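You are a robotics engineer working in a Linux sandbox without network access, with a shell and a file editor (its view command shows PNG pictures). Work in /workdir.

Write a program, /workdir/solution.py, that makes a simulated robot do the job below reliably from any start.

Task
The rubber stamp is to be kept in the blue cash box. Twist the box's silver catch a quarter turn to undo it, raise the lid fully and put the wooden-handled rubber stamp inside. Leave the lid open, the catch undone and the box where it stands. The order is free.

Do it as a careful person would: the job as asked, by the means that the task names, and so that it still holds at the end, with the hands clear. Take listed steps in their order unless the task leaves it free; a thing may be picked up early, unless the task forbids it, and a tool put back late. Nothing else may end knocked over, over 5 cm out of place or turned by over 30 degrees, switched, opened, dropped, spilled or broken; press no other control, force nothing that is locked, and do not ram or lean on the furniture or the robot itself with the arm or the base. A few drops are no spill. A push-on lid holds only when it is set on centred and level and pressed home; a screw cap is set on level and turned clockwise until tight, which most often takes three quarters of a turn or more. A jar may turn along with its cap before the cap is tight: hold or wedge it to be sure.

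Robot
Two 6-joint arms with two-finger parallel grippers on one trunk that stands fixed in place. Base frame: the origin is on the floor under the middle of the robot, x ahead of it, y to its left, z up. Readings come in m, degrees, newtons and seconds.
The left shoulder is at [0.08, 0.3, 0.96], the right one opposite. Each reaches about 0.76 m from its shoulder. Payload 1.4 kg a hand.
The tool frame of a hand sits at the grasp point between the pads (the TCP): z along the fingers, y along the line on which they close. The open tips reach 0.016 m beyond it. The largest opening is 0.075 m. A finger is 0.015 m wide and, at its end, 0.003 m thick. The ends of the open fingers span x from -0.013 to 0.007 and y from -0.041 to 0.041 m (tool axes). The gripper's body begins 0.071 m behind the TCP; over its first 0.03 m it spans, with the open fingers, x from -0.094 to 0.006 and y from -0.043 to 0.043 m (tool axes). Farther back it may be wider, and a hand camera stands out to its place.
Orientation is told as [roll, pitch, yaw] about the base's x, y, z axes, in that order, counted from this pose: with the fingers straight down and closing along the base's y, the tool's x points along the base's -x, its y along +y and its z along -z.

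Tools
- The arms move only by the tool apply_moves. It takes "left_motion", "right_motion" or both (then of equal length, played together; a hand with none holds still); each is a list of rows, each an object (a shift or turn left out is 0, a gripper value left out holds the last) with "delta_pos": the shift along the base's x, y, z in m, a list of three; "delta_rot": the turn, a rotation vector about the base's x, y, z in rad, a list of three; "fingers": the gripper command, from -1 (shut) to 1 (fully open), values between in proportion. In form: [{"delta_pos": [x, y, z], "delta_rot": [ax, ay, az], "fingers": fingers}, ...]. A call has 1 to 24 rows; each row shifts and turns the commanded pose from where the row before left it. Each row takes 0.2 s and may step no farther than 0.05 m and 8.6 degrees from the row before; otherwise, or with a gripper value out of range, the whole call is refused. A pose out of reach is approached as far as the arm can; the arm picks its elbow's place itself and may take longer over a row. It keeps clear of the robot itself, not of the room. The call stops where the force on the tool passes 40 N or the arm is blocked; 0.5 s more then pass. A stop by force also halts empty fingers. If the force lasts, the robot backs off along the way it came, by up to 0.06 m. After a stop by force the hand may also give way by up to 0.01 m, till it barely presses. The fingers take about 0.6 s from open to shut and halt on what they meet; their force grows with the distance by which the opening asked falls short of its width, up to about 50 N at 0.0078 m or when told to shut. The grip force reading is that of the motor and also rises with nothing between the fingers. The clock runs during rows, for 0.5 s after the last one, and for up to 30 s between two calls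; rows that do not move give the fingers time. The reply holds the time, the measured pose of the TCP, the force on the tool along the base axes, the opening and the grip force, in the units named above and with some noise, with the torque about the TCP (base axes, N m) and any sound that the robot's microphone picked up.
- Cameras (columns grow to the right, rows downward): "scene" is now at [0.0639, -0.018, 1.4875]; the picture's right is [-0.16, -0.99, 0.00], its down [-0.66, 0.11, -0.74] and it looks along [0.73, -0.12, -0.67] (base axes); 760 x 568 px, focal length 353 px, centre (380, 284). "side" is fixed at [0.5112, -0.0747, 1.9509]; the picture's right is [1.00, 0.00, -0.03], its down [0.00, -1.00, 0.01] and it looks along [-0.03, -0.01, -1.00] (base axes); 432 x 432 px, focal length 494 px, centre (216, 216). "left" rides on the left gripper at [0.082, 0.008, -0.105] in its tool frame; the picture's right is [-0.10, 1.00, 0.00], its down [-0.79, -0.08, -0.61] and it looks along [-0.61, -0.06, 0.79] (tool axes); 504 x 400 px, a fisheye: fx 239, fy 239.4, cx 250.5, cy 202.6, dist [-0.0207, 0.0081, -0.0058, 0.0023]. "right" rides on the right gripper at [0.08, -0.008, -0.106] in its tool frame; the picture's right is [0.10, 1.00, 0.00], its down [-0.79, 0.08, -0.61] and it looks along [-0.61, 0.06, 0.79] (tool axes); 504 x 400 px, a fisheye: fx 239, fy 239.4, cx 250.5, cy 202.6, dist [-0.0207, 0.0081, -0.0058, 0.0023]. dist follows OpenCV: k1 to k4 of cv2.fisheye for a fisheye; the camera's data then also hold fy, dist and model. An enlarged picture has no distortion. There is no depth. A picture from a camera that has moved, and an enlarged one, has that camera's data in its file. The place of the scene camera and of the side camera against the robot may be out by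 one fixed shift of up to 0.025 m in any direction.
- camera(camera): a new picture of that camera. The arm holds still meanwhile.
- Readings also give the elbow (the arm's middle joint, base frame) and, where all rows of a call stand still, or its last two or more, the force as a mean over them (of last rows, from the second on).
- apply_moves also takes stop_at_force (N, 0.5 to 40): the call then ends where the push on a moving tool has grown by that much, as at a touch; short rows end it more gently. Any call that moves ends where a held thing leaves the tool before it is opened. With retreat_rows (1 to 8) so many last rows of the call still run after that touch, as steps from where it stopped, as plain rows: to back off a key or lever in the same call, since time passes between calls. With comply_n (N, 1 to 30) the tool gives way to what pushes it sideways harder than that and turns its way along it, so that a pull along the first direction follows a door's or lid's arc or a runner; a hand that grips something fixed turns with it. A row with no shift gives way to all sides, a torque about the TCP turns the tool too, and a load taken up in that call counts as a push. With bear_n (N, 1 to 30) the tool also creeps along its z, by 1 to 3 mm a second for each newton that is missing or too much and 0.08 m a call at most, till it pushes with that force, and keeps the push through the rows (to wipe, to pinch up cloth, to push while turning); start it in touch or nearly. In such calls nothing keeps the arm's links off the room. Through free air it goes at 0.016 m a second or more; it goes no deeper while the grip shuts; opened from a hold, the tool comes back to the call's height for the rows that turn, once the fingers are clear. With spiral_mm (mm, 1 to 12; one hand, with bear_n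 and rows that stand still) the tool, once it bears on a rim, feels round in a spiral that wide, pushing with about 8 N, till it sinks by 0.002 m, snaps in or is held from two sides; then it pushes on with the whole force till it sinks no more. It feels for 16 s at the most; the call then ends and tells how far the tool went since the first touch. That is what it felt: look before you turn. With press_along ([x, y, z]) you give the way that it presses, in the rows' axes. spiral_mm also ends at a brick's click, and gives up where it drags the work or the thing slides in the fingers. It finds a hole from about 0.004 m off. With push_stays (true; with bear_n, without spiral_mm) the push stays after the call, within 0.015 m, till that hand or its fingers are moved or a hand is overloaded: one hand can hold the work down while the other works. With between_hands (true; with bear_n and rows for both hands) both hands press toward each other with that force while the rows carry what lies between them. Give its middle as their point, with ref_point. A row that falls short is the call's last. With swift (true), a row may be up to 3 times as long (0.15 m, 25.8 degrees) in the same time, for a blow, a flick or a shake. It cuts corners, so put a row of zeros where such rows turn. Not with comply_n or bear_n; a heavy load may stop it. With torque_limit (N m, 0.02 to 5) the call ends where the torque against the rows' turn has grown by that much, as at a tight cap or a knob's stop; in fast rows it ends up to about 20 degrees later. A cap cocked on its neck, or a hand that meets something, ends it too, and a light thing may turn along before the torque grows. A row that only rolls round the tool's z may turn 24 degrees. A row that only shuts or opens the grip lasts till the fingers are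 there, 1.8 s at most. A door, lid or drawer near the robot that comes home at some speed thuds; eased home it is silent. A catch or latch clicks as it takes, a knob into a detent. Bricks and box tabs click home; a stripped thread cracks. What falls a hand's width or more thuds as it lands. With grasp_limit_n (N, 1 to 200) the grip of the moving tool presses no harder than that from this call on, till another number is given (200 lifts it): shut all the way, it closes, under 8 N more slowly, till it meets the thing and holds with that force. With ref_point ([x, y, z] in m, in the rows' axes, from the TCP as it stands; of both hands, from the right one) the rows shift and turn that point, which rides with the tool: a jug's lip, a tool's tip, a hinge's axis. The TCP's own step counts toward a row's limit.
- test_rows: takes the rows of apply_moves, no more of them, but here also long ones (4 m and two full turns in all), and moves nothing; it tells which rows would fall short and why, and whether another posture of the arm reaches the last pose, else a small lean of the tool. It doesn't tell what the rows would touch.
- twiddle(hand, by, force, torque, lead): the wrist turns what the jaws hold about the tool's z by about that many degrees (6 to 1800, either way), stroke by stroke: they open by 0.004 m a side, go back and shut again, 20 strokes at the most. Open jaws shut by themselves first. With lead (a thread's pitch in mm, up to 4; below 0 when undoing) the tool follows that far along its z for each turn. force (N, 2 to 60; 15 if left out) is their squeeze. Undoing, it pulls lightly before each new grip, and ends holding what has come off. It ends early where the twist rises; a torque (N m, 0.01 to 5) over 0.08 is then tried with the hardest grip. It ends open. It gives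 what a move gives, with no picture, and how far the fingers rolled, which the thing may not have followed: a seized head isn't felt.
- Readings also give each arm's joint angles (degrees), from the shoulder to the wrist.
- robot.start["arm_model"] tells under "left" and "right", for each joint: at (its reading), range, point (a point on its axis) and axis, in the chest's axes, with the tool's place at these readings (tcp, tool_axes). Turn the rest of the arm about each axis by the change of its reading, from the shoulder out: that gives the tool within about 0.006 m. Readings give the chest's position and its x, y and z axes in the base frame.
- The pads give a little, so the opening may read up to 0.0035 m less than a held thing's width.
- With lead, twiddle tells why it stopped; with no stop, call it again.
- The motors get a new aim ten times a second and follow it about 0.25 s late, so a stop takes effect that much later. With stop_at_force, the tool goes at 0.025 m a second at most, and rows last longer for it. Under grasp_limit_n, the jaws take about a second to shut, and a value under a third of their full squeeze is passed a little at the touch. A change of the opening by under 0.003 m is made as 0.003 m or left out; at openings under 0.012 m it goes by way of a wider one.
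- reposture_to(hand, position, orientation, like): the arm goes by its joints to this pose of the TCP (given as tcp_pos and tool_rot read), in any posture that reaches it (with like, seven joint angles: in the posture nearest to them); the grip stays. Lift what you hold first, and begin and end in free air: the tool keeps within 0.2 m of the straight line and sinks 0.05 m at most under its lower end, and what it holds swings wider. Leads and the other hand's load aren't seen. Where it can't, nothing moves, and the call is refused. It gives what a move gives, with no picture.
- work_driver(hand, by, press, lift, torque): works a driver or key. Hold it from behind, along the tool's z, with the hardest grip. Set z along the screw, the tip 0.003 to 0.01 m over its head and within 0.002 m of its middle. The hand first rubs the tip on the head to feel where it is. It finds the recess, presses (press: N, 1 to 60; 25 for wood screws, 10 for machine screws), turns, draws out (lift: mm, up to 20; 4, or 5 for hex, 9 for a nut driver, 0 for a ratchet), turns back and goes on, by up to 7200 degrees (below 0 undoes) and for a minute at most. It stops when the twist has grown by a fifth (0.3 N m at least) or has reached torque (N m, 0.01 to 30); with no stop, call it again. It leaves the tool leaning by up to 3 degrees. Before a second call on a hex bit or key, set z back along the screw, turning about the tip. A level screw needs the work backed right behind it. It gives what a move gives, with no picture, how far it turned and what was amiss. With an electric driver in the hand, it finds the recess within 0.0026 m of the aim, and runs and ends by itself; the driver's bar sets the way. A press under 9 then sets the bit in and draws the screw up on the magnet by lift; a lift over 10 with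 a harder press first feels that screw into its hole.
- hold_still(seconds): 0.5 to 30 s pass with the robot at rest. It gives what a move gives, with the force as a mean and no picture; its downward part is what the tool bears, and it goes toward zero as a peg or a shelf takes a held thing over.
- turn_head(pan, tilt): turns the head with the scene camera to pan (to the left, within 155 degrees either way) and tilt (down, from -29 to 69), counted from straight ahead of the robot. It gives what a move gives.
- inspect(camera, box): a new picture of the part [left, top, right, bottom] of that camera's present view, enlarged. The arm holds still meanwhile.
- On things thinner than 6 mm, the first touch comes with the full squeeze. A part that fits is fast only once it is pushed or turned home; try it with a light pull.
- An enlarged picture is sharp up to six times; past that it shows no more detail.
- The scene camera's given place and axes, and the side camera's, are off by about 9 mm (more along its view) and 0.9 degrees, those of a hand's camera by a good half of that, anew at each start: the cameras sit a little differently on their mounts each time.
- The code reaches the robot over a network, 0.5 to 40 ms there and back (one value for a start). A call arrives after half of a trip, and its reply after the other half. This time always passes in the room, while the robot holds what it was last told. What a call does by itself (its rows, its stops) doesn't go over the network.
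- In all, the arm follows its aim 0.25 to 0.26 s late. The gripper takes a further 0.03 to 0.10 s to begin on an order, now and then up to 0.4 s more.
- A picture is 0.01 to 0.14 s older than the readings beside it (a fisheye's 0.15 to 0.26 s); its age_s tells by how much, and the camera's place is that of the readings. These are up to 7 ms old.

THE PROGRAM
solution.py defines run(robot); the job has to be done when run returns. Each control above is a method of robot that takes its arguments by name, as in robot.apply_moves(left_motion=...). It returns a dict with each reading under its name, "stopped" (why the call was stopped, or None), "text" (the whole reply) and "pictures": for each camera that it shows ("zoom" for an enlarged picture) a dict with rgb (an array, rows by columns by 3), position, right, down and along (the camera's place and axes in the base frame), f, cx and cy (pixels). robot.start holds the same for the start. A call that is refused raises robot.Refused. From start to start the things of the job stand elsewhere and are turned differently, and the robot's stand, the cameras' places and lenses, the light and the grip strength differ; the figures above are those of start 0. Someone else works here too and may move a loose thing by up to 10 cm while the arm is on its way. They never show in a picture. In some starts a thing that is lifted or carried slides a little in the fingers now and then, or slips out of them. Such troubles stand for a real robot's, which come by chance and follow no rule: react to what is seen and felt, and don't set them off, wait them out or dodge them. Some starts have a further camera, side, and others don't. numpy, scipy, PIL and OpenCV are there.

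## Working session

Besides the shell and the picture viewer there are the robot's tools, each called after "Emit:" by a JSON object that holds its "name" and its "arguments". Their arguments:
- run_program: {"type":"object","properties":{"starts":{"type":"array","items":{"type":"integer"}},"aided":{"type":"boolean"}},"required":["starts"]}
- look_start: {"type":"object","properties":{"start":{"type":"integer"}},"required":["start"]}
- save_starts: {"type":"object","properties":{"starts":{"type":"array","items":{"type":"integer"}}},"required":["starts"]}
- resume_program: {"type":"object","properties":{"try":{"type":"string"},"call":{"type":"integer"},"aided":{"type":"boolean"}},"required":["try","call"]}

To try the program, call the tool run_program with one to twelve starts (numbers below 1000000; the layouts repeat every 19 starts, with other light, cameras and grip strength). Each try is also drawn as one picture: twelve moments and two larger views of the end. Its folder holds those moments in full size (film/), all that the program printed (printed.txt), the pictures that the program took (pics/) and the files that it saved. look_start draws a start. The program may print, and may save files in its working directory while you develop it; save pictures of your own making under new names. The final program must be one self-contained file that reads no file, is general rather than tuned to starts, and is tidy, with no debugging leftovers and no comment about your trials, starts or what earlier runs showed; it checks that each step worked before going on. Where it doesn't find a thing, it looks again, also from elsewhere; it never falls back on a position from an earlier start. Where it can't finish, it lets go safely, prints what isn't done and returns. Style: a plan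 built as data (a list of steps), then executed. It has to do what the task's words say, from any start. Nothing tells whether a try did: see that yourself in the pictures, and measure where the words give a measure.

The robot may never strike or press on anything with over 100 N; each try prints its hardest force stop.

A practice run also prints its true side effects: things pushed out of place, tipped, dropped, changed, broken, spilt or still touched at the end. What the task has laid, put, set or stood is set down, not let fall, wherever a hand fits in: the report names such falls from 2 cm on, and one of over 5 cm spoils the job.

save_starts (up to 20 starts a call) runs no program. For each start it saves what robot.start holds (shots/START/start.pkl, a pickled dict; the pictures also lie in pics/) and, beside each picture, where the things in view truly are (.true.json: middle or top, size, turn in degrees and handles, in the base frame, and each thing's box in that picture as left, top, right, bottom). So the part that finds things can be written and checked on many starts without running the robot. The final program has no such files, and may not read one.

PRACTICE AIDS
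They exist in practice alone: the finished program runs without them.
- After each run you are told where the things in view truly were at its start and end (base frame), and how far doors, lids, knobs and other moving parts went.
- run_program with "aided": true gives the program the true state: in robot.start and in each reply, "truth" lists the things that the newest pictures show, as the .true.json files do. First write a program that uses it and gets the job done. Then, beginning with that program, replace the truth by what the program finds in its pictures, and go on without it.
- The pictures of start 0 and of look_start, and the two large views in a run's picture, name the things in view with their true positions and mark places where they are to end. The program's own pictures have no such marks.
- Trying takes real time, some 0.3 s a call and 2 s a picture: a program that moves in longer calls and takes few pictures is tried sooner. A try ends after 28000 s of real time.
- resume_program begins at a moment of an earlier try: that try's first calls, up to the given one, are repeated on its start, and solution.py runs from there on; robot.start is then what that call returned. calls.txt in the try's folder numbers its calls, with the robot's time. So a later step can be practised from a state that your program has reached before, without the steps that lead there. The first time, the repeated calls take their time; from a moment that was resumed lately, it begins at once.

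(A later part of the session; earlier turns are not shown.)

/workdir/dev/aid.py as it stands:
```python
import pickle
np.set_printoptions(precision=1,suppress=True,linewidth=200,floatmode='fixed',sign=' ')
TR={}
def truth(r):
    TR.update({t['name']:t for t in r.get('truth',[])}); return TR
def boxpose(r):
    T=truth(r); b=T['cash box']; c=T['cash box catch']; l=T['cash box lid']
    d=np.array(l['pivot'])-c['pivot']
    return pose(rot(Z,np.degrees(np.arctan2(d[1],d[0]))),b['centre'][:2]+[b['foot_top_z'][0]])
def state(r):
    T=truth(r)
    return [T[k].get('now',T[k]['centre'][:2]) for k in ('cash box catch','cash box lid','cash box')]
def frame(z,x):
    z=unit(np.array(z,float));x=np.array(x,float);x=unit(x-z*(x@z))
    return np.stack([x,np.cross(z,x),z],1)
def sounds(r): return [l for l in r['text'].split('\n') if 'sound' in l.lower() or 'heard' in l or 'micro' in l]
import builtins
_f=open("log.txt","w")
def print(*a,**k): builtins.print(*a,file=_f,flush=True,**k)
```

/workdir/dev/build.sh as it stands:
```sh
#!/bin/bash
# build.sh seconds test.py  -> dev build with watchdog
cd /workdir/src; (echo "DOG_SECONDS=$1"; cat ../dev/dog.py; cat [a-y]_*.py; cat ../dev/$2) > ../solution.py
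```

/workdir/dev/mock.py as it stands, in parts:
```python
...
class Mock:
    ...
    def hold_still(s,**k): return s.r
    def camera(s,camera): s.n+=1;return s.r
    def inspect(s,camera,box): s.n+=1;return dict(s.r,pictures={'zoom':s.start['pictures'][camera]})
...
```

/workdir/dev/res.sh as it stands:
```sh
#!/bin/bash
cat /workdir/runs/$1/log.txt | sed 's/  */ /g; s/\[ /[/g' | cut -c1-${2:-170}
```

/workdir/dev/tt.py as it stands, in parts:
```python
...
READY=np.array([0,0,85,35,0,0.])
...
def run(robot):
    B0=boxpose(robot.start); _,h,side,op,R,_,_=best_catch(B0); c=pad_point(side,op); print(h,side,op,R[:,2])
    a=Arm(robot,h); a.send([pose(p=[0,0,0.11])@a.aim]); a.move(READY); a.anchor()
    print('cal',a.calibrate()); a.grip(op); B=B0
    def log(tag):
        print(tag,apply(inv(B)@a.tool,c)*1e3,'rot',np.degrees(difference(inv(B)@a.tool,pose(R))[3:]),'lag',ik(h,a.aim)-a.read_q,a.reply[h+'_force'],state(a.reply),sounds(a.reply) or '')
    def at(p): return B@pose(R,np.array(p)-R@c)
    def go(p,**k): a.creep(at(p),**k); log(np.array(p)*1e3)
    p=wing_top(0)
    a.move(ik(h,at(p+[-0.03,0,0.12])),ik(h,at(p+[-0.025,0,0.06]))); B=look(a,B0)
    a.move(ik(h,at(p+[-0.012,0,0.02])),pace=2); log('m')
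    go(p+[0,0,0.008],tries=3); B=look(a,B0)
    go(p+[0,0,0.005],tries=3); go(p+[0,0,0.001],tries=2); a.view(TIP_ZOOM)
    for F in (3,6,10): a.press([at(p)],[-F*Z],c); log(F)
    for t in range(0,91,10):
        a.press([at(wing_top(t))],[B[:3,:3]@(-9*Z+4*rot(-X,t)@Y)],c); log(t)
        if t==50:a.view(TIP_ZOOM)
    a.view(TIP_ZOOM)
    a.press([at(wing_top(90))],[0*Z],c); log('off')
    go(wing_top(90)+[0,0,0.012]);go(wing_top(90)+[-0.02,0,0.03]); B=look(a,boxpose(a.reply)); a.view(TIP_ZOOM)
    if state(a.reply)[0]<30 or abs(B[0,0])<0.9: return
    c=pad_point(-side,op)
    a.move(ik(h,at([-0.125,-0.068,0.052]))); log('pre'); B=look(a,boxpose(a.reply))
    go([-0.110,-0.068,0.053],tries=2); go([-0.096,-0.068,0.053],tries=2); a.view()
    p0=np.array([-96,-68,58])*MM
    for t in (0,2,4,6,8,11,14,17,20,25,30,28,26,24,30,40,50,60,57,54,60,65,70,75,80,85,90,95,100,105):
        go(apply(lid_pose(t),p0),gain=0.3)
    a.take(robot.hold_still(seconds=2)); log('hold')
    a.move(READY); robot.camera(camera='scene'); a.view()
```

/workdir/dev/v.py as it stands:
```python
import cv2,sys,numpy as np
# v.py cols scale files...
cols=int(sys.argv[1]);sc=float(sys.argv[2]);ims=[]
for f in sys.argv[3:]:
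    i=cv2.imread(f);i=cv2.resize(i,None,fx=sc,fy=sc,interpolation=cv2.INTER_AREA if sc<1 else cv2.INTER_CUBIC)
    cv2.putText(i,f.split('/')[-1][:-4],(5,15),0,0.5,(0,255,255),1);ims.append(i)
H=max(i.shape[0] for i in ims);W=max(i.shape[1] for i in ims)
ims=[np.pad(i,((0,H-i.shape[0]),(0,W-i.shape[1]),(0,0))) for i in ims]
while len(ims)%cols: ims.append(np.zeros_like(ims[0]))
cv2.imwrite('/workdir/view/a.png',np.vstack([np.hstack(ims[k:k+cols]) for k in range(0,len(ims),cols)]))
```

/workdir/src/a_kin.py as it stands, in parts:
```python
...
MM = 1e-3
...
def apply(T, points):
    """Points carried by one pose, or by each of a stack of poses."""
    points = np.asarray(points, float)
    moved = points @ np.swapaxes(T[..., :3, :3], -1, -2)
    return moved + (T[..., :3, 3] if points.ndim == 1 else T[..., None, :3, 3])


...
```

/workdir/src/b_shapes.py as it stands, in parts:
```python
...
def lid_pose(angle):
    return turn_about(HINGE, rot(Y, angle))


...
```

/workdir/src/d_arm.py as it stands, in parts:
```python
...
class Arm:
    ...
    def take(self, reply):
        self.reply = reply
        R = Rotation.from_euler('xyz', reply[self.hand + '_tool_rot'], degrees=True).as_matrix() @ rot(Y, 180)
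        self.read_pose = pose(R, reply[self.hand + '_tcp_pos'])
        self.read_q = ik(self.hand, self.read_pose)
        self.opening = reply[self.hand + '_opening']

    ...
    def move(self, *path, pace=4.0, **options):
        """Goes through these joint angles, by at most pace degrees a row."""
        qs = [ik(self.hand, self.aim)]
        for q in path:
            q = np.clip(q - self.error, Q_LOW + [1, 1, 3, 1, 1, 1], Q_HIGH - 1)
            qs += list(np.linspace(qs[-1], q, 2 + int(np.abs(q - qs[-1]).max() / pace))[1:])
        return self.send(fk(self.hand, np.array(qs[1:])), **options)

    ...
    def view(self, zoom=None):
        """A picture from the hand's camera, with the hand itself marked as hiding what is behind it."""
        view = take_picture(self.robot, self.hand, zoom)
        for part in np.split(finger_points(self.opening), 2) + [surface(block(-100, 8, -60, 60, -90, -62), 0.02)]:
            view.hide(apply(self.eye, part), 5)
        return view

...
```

```bash
cd /workdir/dev; python3 - <<'E'
s=open('t7.py').read()
i=s.index("    p0=np.array([-96");
s=s[:i]+'''    for t,x,z in ((0,-96,58),(3,-96,58),(6,-96,58),(10,-96,58),(15,-90,54),(20,-80,54),(30,-72,54),(45,-66,58),(60,-62,60),(66,-62,60),(58,-62,60),(72,-62,60),(62,-62,60),(76,-62,60),(66,-62,60),(80,-62,60),(70,-62,60),(84,-62,60),(74,-62,60),(88,-62,60),(78,-62,60),(92,-62,60),(82,-62,60)):
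        go(apply(lid_pose(t),np.array([x,-68,z])*MM),gain=0.3 if t<20 else 0.1)
        if t>50: a.take(robot.hold_still(seconds=1)); print('    t',t,state(a.reply),sounds(a.reply))
    a.view(); go(apply(lid_pose(50),np.array([x,-68,z])*MM)); a.view()
    a.move(READY+[20,-20,20,10,0,0]); robot.camera(camera='scene'); robot.inspect(camera='scene',box=[200,180,480,420]); a.view()
'''
s=s.replace("for t in range(0,91,10):","for t in range(0,91,30):")
open('t7.py','w').write(s)
E
cat aid.py pc.py t7.py > tt.py; ./build.sh 400 tt.py; OMP_NUM_THREADS=1 timeout 100 python3 mock.py 6 | tail -2
```

```text
mock ok 6 27 calls
```

Emit:
{"name": "run_program", "arguments": {"starts": [5], "aided": true}}

```text
start 5: the program ran to its end; ended at 116 s after 84 calls; force stops 0; side effects: none; picture: runs/014_start5/film.png
truly, at the start (base frame, m): cash box catch middle [0.45, -0.017, 0.937], turned to 0.0 degrees (shut 0.0, open 90.0); cash box lid middle [0.541, -0.034, 0.976], turned to -0.0 degrees (shut 0.0, open 105.0); rubber stamp middle [0.734, -0.177, 0.939], turned -96.0 degrees; cash box middle [0.545, -0.032, 0.927], turned -8.0 degrees; stock card middle [0.57, 0.34, 0.9], turned -90.0 degrees; top side drawer unit drawer middle [0.712, 0.15, 0.773], slid to 0.0 (shut 0.0, open 0.475); ink pad middle [0.76, 0.25, 0.908], turned 0.0 degrees; coin middle [0.78, -0.24, 0.901], turned 60.0 degrees; coin middle [0.78, -0.2, 0.901], turned 30.0 degrees; coin middle [0.78, -0.16, 0.901], turned 0.0 degrees; microfibre cloth middle [0.701, -0.579, 0.903], its own corners [[0.531, -0.745, 0.903], [0.855, -0.747, 0.904], [0.863, -0.424, 0.903], [0.54, -0.422, 0.905]], 100% lying open; second side drawer unit drawer middle [0.712, 0.15, 0.619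], slid to 0.0 (shut 0.0, open 0.475); side cupboard door middle [0.515, -0.452, 0.485], turned to 0.0 degrees (shut 0.0, open 108.0)
truly, at the end (base frame, m): cash box catch middle [0.464, -0.023, 0.927], turned to 90.0 degrees (shut 0.0, open 90.0); cash box lid middle [0.555, -0.038, 0.976], turned to -0.0 degrees (shut 0.0, open 105.0); rubber stamp middle [0.734, -0.177, 0.939], turned -96.0 degrees; cash box middle [0.559, -0.035, 0.927], turned -3.0 degrees; stock card middle [0.57, 0.34, 0.9], turned -90.0 degrees; coin middle [0.78, -0.24, 0.901], turned 60.0 degrees; coin middle [0.78, -0.2, 0.901], turned 30.0 degrees; coin middle [0.78, -0.16, 0.901], turned 0.0 degrees; microfibre cloth middle [0.701, -0.579, 0.903], its own corners [[0.531, -0.745, 0.903], [0.855, -0.747, 0.904], [0.863, -0.424, 0.903], [0.54, -0.422, 0.905]], 100% lying open; side cupboard door middle [0.515, -0.452, 0.485], turned to 0.0 degrees (shut 0.0, open 108.0)
truly, parts that move: cash box catch turns from 0 (shut) to 90 (open) degrees: 0 at the start, 0 to 90 on the way, 90 at the end; cash box lid turns from 0 (shut) to 105 (open) degrees: -0 at the start, -0 to 61 on the way, -0 at the end; top side drawer unit drawer slides from 0 (shut) to 475 (open) mm: 0 at the start, 0 to 0 on the way, 0 at the end; second side drawer unit drawer slides from 0 (shut) to 475 (open) mm: 0 at the start, 0 to 0 on the way, 0 at the end; side cupboard door turns from 0 (shut) to 108 (open) degrees: 0 at the start, 0 to 0 on the way, 0 at the end
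```

```bash
cd /workdir/dev; ./res.sh 014_start5 | tail -38 | sed 's/rot \[[^]]*\] //'; python3 v.py 3 0.9 $(ls ../runs/014_start5/pics/*.png | tail -5)
```

```text
[-95.6 -68.0 67.6] [-96.8 -67.2 60.7] lag [0.1 -1.3 -0.9 -0.3 0.4 -0.2] [0.3, 0.6, -3.3] [90.0, -0.0, [0.545, -0.032]] 
[-94.7 -68.0 77.1] [-96.1 -66.5 63.9] lag [0.3 -2.0 -0.8 -1.3 0.3 0.4] [0.7, -0.7, -4.8] [90.0, 0.8, [0.545, -0.032]] 
[-92.7 -68.0 89.7] [-94.6 -66.0 80.3] lag [0.3 -1.7 -0.9 -2.0 0.3 0.9] [-0.3, 0.5, -5.2] [90.0, 6.0, [0.545, -0.032]] 
[-84.2 -68.0 99.8] [-88.5 -68.6 93.7] lag [0.7 -1.5 -1.2 -1.7 -0.1 0.9] [-3.0, 3.2, -4.8] [90.0, 10.3, [0.547, -0.033]] 
[-70.3 -68.0 111.2] [-75.6 -74.1 106.3] lag [1.2 0.3 -1.0 -1.1 -0.2 0.8] [-6.4, 7.3, -2.0] [90.0, 14.6, [0.554, -0.036]] 
[-51.2 -68.0 133.6] [-54.6 -73.3 131.2] lag [1.1 0.4 -1.0 -0.7 -0.2 0.7] [-5.5, 4.7, -1.4] [90.0, 23.6, [0.558, -0.038]] 
[-19.1 -68.0 165.3] [-23.1 -73.3 173.9] lag [1.2 1.0 -0.4 -0.4 -0.7 0.5] [-7.0, 5.4, -0.6] [90.0, 40.2, [0.562, -0.039]] 
[16.8 -68.0 186.5] [14.7 -69.9 206.7] lag [1.0 2.0 -1.2 2.0 -0.7 -0.2] [-7.5, 5.3, -1.1] [90.0, 57.0, [0.562, -0.039]] 
 t 60 [90.0, 57.0, [0.562, -0.039]] []
[31.0 -68.0 193.2] [32.1 -65.0 199.7] lag [0.4 1.8 -2.4 1.8 -0.6 -0.5] [-10.2, 11.9, -4.6] [90.0, 59.0, [0.562, -0.039]] 
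 t 66 [90.0, 57.7, [0.562, -0.039]] []
[12.3 -68.0 184.0] [12.9 -67.7 174.9] lag [-0.2 -2.0 0.5 -2.2 1.0 0.4] [7.9, -10.6, 0.8] [90.0, 47.5, [0.562, -0.039]] 
 t 58 [90.0, 47.5, [0.562, -0.039]] []
[45.7 -68.0 198.3] [46.1 -65.3 198.6] lag [0.4 2.5 -4.5 1.8 -0.5 0.2] [-4.2, 3.6, -0.8] [90.0, 61.0, [0.562, -0.039]] 
 t 72 [90.0, 61.0, [0.562, -0.039]] []
[21.5 -68.0 188.9] [20.8 -68.6 181.2] lag [-0.1 -1.7 -0.1 -1.9 1.0 0.2] [-2.3, 2.7, -2.8] [90.0, 50.9, [0.562, -0.039]] 
 t 62 [90.0, 51.0, [0.562, -0.039]] []
[55.8 -68.0 200.8] [53.6 -63.4 159.9] lag [0.4 2.2 -4.2 1.6 -0.0 0.3] [2.3, -4.3, 1.0] [90.0, 53.2, [0.562, -0.039]] 
 t 76 [90.0, 53.2, [0.562, -0.039]] []
[31.0 -68.0 193.2] [31.7 -66.5 189.1] lag [-0.3 -1.3 -0.5 -1.0 0.8 0.2] [9.1, -11.2, 2.2] [90.0, 55.3, [0.562, -0.039]] 
 t 66 [90.0, 55.3, [0.562, -0.039]] []
[66.1 -68.0 202.6] [59.0 -60.7 154.9] lag [0.5 0.7 -1.9 1.0 -0.4 0.3] [3.3, -5.1, -1.4] [90.0, 53.3, [0.562, -0.039]] 
 t 80 [90.0, 52.2, [0.562, -0.039]] []
[40.7 -68.0 196.7] [40.3 -67.5 193.9] lag [-0.1 -1.9 0.9 -2.2 0.5 0.2] [-4.9, 5.6, -3.2] [90.0, 58.6, [0.562, -0.039]] 
 t 70 [90.0, 58.6, [0.562, -0.039]] []
[76.4 -68.0 203.7] [63.2 -55.5 160.3] lag [0.5 0.9 -0.8 0.1 -0.2 0.4] [-5.1, 1.9, -0.9] [90.0, 56.1, [0.562, -0.039]] 
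 t 84 [90.0, 56.1, [0.562, -0.039]] []
[50.7 -68.0 199.6] [49.2 -64.8 164.0] lag [-0.2 -2.0 0.2 -1.3 0.6 0.3] [-1.1, 0.9, -1.9] [90.0, 53.8, [0.562, -0.039]] 
 t 74 [90.0, 53.9, [0.562, -0.039]] []
[86.8 -68.0 204.1] [70.5 -53.4 157.3] lag [0.5 1.6 -3.1 1.7 -0.3 0.1] [-1.6, -0.9, 0.5] [90.0, 56.4, [0.562, -0.039]] 
 t 88 [90.0, 56.2, [0.562, -0.039]] []
[60.9 -68.0 201.8] [54.8 -61.5 159.5] lag [-0.2 -0.8 -3.1 0.7 0.6 -0.0] [-0.8, 0.4, -4.4] [90.0, 53.8, [0.562, -0.039]] 
 t 78 [90.0, 53.8, [0.562, -0.039]] []
[97.2 -68.0 203.7] [73.5 -49.9 154.4] lag [0.6 0.9 -0.7 -0.6 -0.0 0.6] [-3.5, 2.2, 1.1] [90.0, 57.3, [0.562, -0.039]] 
 t 92 [90.0, 57.2, [0.562, -0.039]] []
[71.2 -68.0 203.2] [59.5 -56.0 159.2] lag [-0.3 -0.4 -3.1 0.1 1.0 0.1] [-2.3, 4.6, -2.1] [90.0, 55.3, [0.562, -0.039]] 
 t 82 [90.0, 55.8, [0.562, -0.039]] []
[-4.9 -68.0 172.4] [-5.3 -69.3 158.9] lag [-0.2 -2.0 -0.2 -2.0 1.5 0.3] [7.1, -10.7, 0.4] [90.0, 39.6, [0.562, -0.039]] 
```

View /workdir/view/a.png

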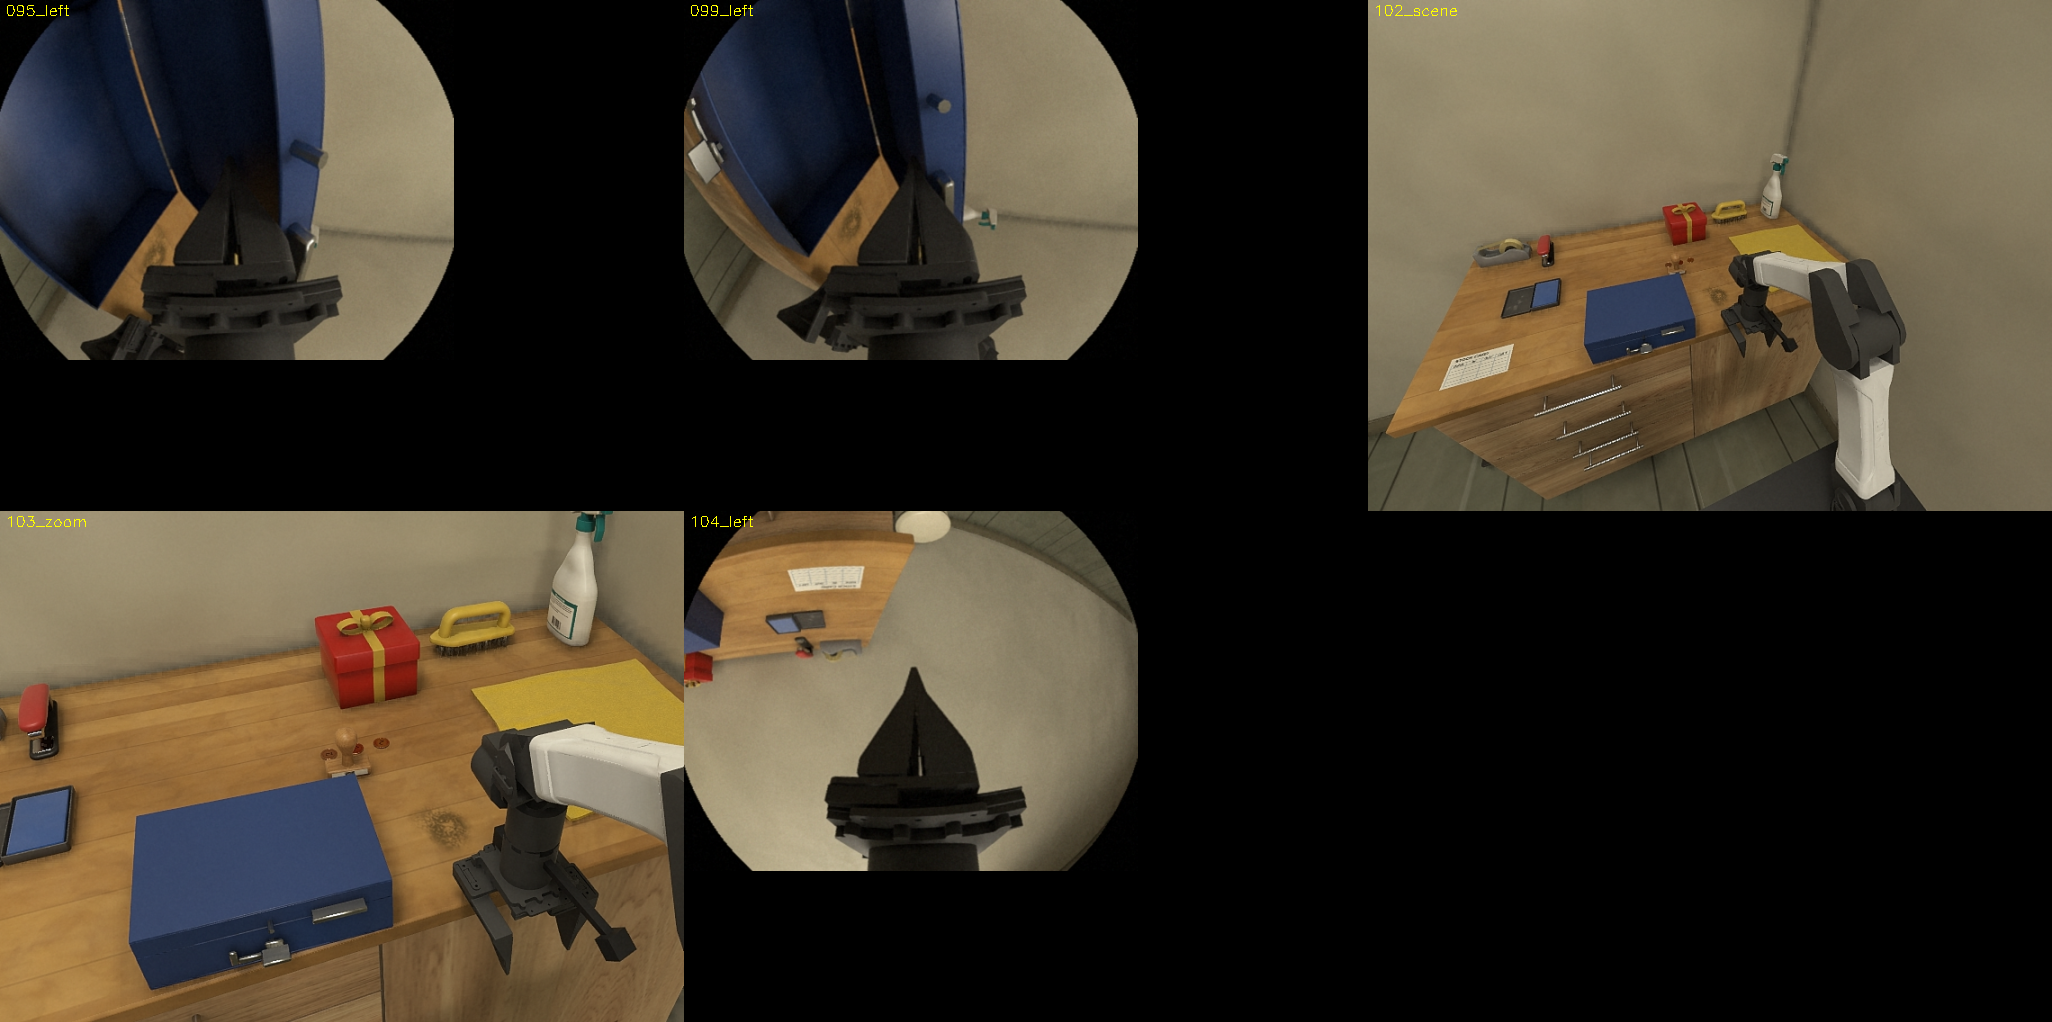

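```bash
cd /workdir; ls; ls dev src; wc -l src/*; cat src/a_kin.py src/b_shapes.py
```

```text
dev
pics
runs
shots
solution.py
src
start0
view
dev:
aid.py
armfit.py
build.sh
cal1.py
cal2.py
chk.py
col1.py
dims.py
dog.py
fr2.py
fric.py
geo.py
hullview.py
hullview2.py
kin.py
lib.py
mock.py
mv.py
p1.py
p2.py
pc.py
reach1.py
reach2.py
res.sh
st1.py
t1.py
t2.py
t3.py
t4.py
t5.py
t6.py
t7.py
tr1.py
tt.py
v.py
vis.py

src:
a_kin.py
b_shapes.py
c_view.py
d_arm.py
  117 src/a_kin.py
   88 src/b_shapes.py
  145 src/c_view.py
  113 src/d_arm.py
  463 total
import itertools

import cv2
import numpy as np
from scipy.ndimage import gaussian_filter1d, map_coordinates
from scipy.optimize import least_squares
from scipy.spatial.transform import Rotation

MM = 1e-3
X, Y, Z = np.eye(3)


class Trouble(Exception):
    """A step did not work out; the message says why."""


# ---------------------------------------------------------------- poses

def rot(axis, degrees):
    K, angle = np.cross(np.eye(3), axis), np.radians(degrees)[..., None, None]
    return np.eye(3) + np.sin(angle) * K + (1 - np.cos(angle)) * (K @ K)


def pose(R=np.eye(3), p=np.zeros(3)):
    p = np.asarray(p, float)
    T = np.zeros(np.broadcast_shapes(R.shape[:-2], p.shape[:-1]) + (4, 4))
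    T[..., :3, :3], T[..., :3, 3], T[..., 3, 3] = R, p, 1
    return T


def inv(T):
    return np.linalg.inv(T)


def apply(T, points):
    """Points carried by one pose, or by each of a stack of poses."""
    points = np.asarray(points, float)
    moved = points @ np.swapaxes(T[..., :3, :3], -1, -2)
    return moved + (T[..., :3, 3] if points.ndim == 1 else T[..., None, :3, 3])


def turn_about(point, R):
    return pose(R, point - R @ point)


def twist(x, about):
    """The small motion x (shift, rotation vector) about a point."""
    return pose(p=x[:3]) @ turn_about(about, Rotation.from_rotvec(x[3:]).as_matrix())


def difference(A, B):
    """Shift and rotation vector that lead from pose B to pose A."""
    return np.r_[A[:3, 3] - B[:3, 3], Rotation.from_matrix(A[:3, :3] @ B[:3, :3].T).as_rotvec()]


def unit(v):
    return v / np.linalg.norm(v, axis=-1, keepdims=True)


def ramp(a, low, high):
    return np.clip((a - low) / (high - low), 0, 1)


# ---------------------------------------------------------------- the arms

SHOULDER = {'left': np.array([0.06, 0.3, 0.96]), 'right': np.array([0.06, -0.3, 0.96])}
UPPER_ARM, FOREARM, WRIST, PALM = 0.264, np.array([0.245, 0, 0.06]), 0.074, np.array([0.044, 0, 0.1663])
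Q_LOW, Q_HIGH = np.array([-148, -88, 14, -88, -88, -118.]), np.array([148, 118, 175, 88, 88, 118.])


def chain(hand, q):
    """Tool pose, the joints' places and the wrist link's axes at joint angles q (degrees)."""
    q = np.asarray(q, float)
    R = rot(Z, q[..., 0])
    joints = [SHOULDER[hand] + R @ (0.02 * X)]
    for angle, link in ((q[..., 1], UPPER_ARM * Z), (q[..., 2] - 90, FOREARM), (q[..., 3], WRIST * X)):
        R = R @ rot(Y, angle)
        joints.append(joints[-1] + R @ link)
    tool = R @ rot(Z, q[..., 4]) @ rot(X, q[..., 5]) @ rot(Y, 90)
    return pose(tool, joints[-1] + tool @ PALM), joints, R


def fk(hand, q):
    return chain(hand, q)[0]


def ik(hand, T):
    """Joint angles for tool poses; past the arm's reach the elbow angle falls below its limit."""
    x, y, z = T[..., :3, 0], T[..., :3, 1], T[..., :3, 2]
    w = T[..., :3, 3] - T[..., :3, :3] @ PALM - SHOULDER[hand]
    swing = np.arctan2(w[..., 1], w[..., 0])
    c, s = np.cos(swing), np.sin(swing)
    pitch = np.arctan2(-z[..., 2], c * z[..., 0] + s * z[..., 1])
    out = np.hypot(w[..., 0], w[..., 1]) - 0.02 - WRIST * np.cos(pitch)
    height = w[..., 2] + WRIST * np.sin(pitch)
    span, fore = np.hypot(out, height), np.linalg.norm(FOREARM)
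    bend = np.arccos(np.clip((span ** 2 - UPPER_ARM ** 2 - fore ** 2) / (2 * UPPER_ARM * fore), -1, 1))
    lean = np.arctan2(out, height) - np.arctan2(fore * np.sin(bend), UPPER_ARM + fore * np.cos(bend))
    elbow = bend + np.arctan2(FOREARM[2], FOREARM[0])
    up = np.stack([c * np.sin(pitch), s * np.sin(pitch), np.cos(pitch)], -1)
    q = np.degrees(np.stack([swing, lean, elbow, pitch - lean - elbow + np.pi / 2,
                             np.arcsin(np.clip(c * z[..., 1] - s * z[..., 0], -1, 1)),
                             np.arctan2(np.sum(y * up, -1), -np.sum(x * up, -1))], -1))
    q = (q + 180) % 360 - 180
    q[..., 2] -= np.maximum(span - UPPER_ARM - fore, 0) / MM
    return q


def jacobian(hand, q):
    """The tool's shift and turn for each degree of each joint."""
    return np.stack([difference(moved, fk(hand, q)) / 0.01 for moved in fk(hand, q + 0.01 * np.eye(6))], 1)


def joint_room(q):
    """Degrees to the nearest joint limit; a nearly straight elbow counts for less."""
    return np.minimum(q - Q_LOW - [0, 0, 8, 0, 0, 0], Q_HIGH - q).min(-1)


# ---------------------------------------------------------------- shapes

def block(*bounds):
    """An upright cuboid as its low and high corner, from x, y and z bounds in mm."""
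    return np.reshape(bounds, (3, 2)).T * MM


def distance(points, cuboid):
    """Signed distance from points to a cuboid."""
    x, y, z = (np.abs(points[..., k] - middle) - half
               for k, (middle, half) in enumerate(zip(cuboid.mean(0), np.ptp(cuboid, axis=0) / 2)))
    outside = np.sqrt(np.maximum(x, 0) ** 2 + np.maximum(y, 0) ** 2 + np.maximum(z, 0) ** 2)
    return outside + np.minimum(np.maximum(np.maximum(x, y), z), 0)


def surface(cuboid, step):
    axes = [np.linspace(a, b, int((b - a) / step) + 2) for a, b in cuboid.T]
    grid = np.stack(np.meshgrid(*axes, indexing='ij'), -1).reshape(-1, 3)
    return grid[((grid == cuboid[0]) | (grid == cuboid[1])).any(1)]


# The box's frame lies under its middle; the catch is on its -x face and the hinge on its +x face.
TABLE_Z = 0.9
SHUT_BOX, TRAY, LID = block(-85, 85, -125, 125, 0, 80), block(-85, 85, -125, 125, 0, 55), block(-85, 85, -125, 125, 55, 80)
TAB, PIN = block(-100, -85, -95, -41, 59, 65), block(-97, -85, -2.5, 2.5, 58, 63)
WING = block(-112, -93, -2.5, 2.5, 16, 42)
HOOK = [block(-92.5, -89.5, -8, 13, 22, 36), block(-92.5, -89.5, 7, 13, 36, 66), block(-92.5, -89.5, -7, 13, 66, 72)]
HINGE, CATCH_PIVOT = np.array([87, 0, 55]) * MM, np.array([-91, 0, 29]) * MM
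LID_OPEN, CATCH_UNDONE = 105, 90


def lid_pose(angle):
    return turn_about(HINGE, rot(Y, angle))


def catch_pose(angle):
    return turn_about(CATCH_PIVOT, rot(-X, angle))


FULL_OPENING, TIP_Z = 0.075, 0.016


def finger_outline():
    """Points on the finger that lies on the +y side of the shut gripper, closer together towards its tip."""
    points = []
    for z in (16, 14, 12, 9, 6, 2, -3, -8, -14, -21, -28, -36, -45, -54, -64):
        back = np.interp(-z, [-16, 0, 14, 34, 46, 53], [-7, -20, -34, -55, -75, -97])
        front, thick = np.interp(-z, [-16, 64], [6, 8]), np.interp(-z, [-16, 0, 10, 52], [3, 5, 7.5, 22])
        points += itertools.product(np.linspace(back, front, 6 if z > -5 else 8), (0, thick), [z])
    return np.array(points) * MM


FINGER = finger_outline()
GRIPPER_BODY = surface(block(-100, 8, -43, 43, -90, -64), 0.018)
HAND_BALLS = np.array([(84, 0, -109, 24), (50, 0, -107, 11), (25, 0, -107, 11), (-85, 0, -98, 18),
                       (-44, 0, -105, 33), (-44, 0, -135, 33), (-44, 0, -166, 36)]) * MM


def finger_points(opening):
    one = FINGER + opening / 2 * Y
    return np.vstack([one, one * [1, -1, 1]])


def arm_balls(hand, q, opening, load=None):
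    """Centres and radii of balls that fill the arm, the hand and what it holds (points in the tool's frame)."""
    tool, (_, elbow, wrist, knuckle), axes = chain(hand, q)
    points = np.vstack([finger_points(opening), GRIPPER_BODY] + ([] if load is None else [load]))
    links = [elbow + t * (wrist - elbow) for t in np.linspace(0, 1, 7)]
    links += [(wrist + knuckle) / 2, knuckle + 0.03 * axes[..., 2], knuckle + 0.065 * axes[..., 2]]
    centres = np.concatenate([apply(tool, np.vstack([points, HAND_BALLS[:, :3]])), np.stack(links, -2)], -2)
    return centres, np.r_[np.zeros(len(points)), HAND_BALLS[:, 3], 0.06, 0.06, np.full(8, 0.042)]


SIDEBOARD, BACK_ROW = block(465, 1100, -1000, 1000, 0, 900), block(890, 1100, -1000, 1000, 0, 1200)
SIDE_WALL, FLAT_THINGS = block(-500, 1100, -1000, -700, 0, 2000), block(680, 840, 130, 370, 0, 917)
ROOM = [(pose(), cuboid) for cuboid in (SIDEBOARD, BACK_ROW, SIDE_WALL, FLAT_THINGS)]


def clearance(hand, q, opening, obstacles, load=None):
    """The least distance between the arm at joint angles q and the obstacles, each a pose and a cuboid."""
    centres, radii = arm_balls(hand, q, opening, load)
    centres, least = centres.astype(np.float32), np.inf
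    for frame, cuboid in obstacles:
        local = apply(inv(frame).astype(np.float32), centres)
        least = np.minimum(least, (distance(local, cuboid.astype(np.float32)) - radii).min(-1))
    return least
```

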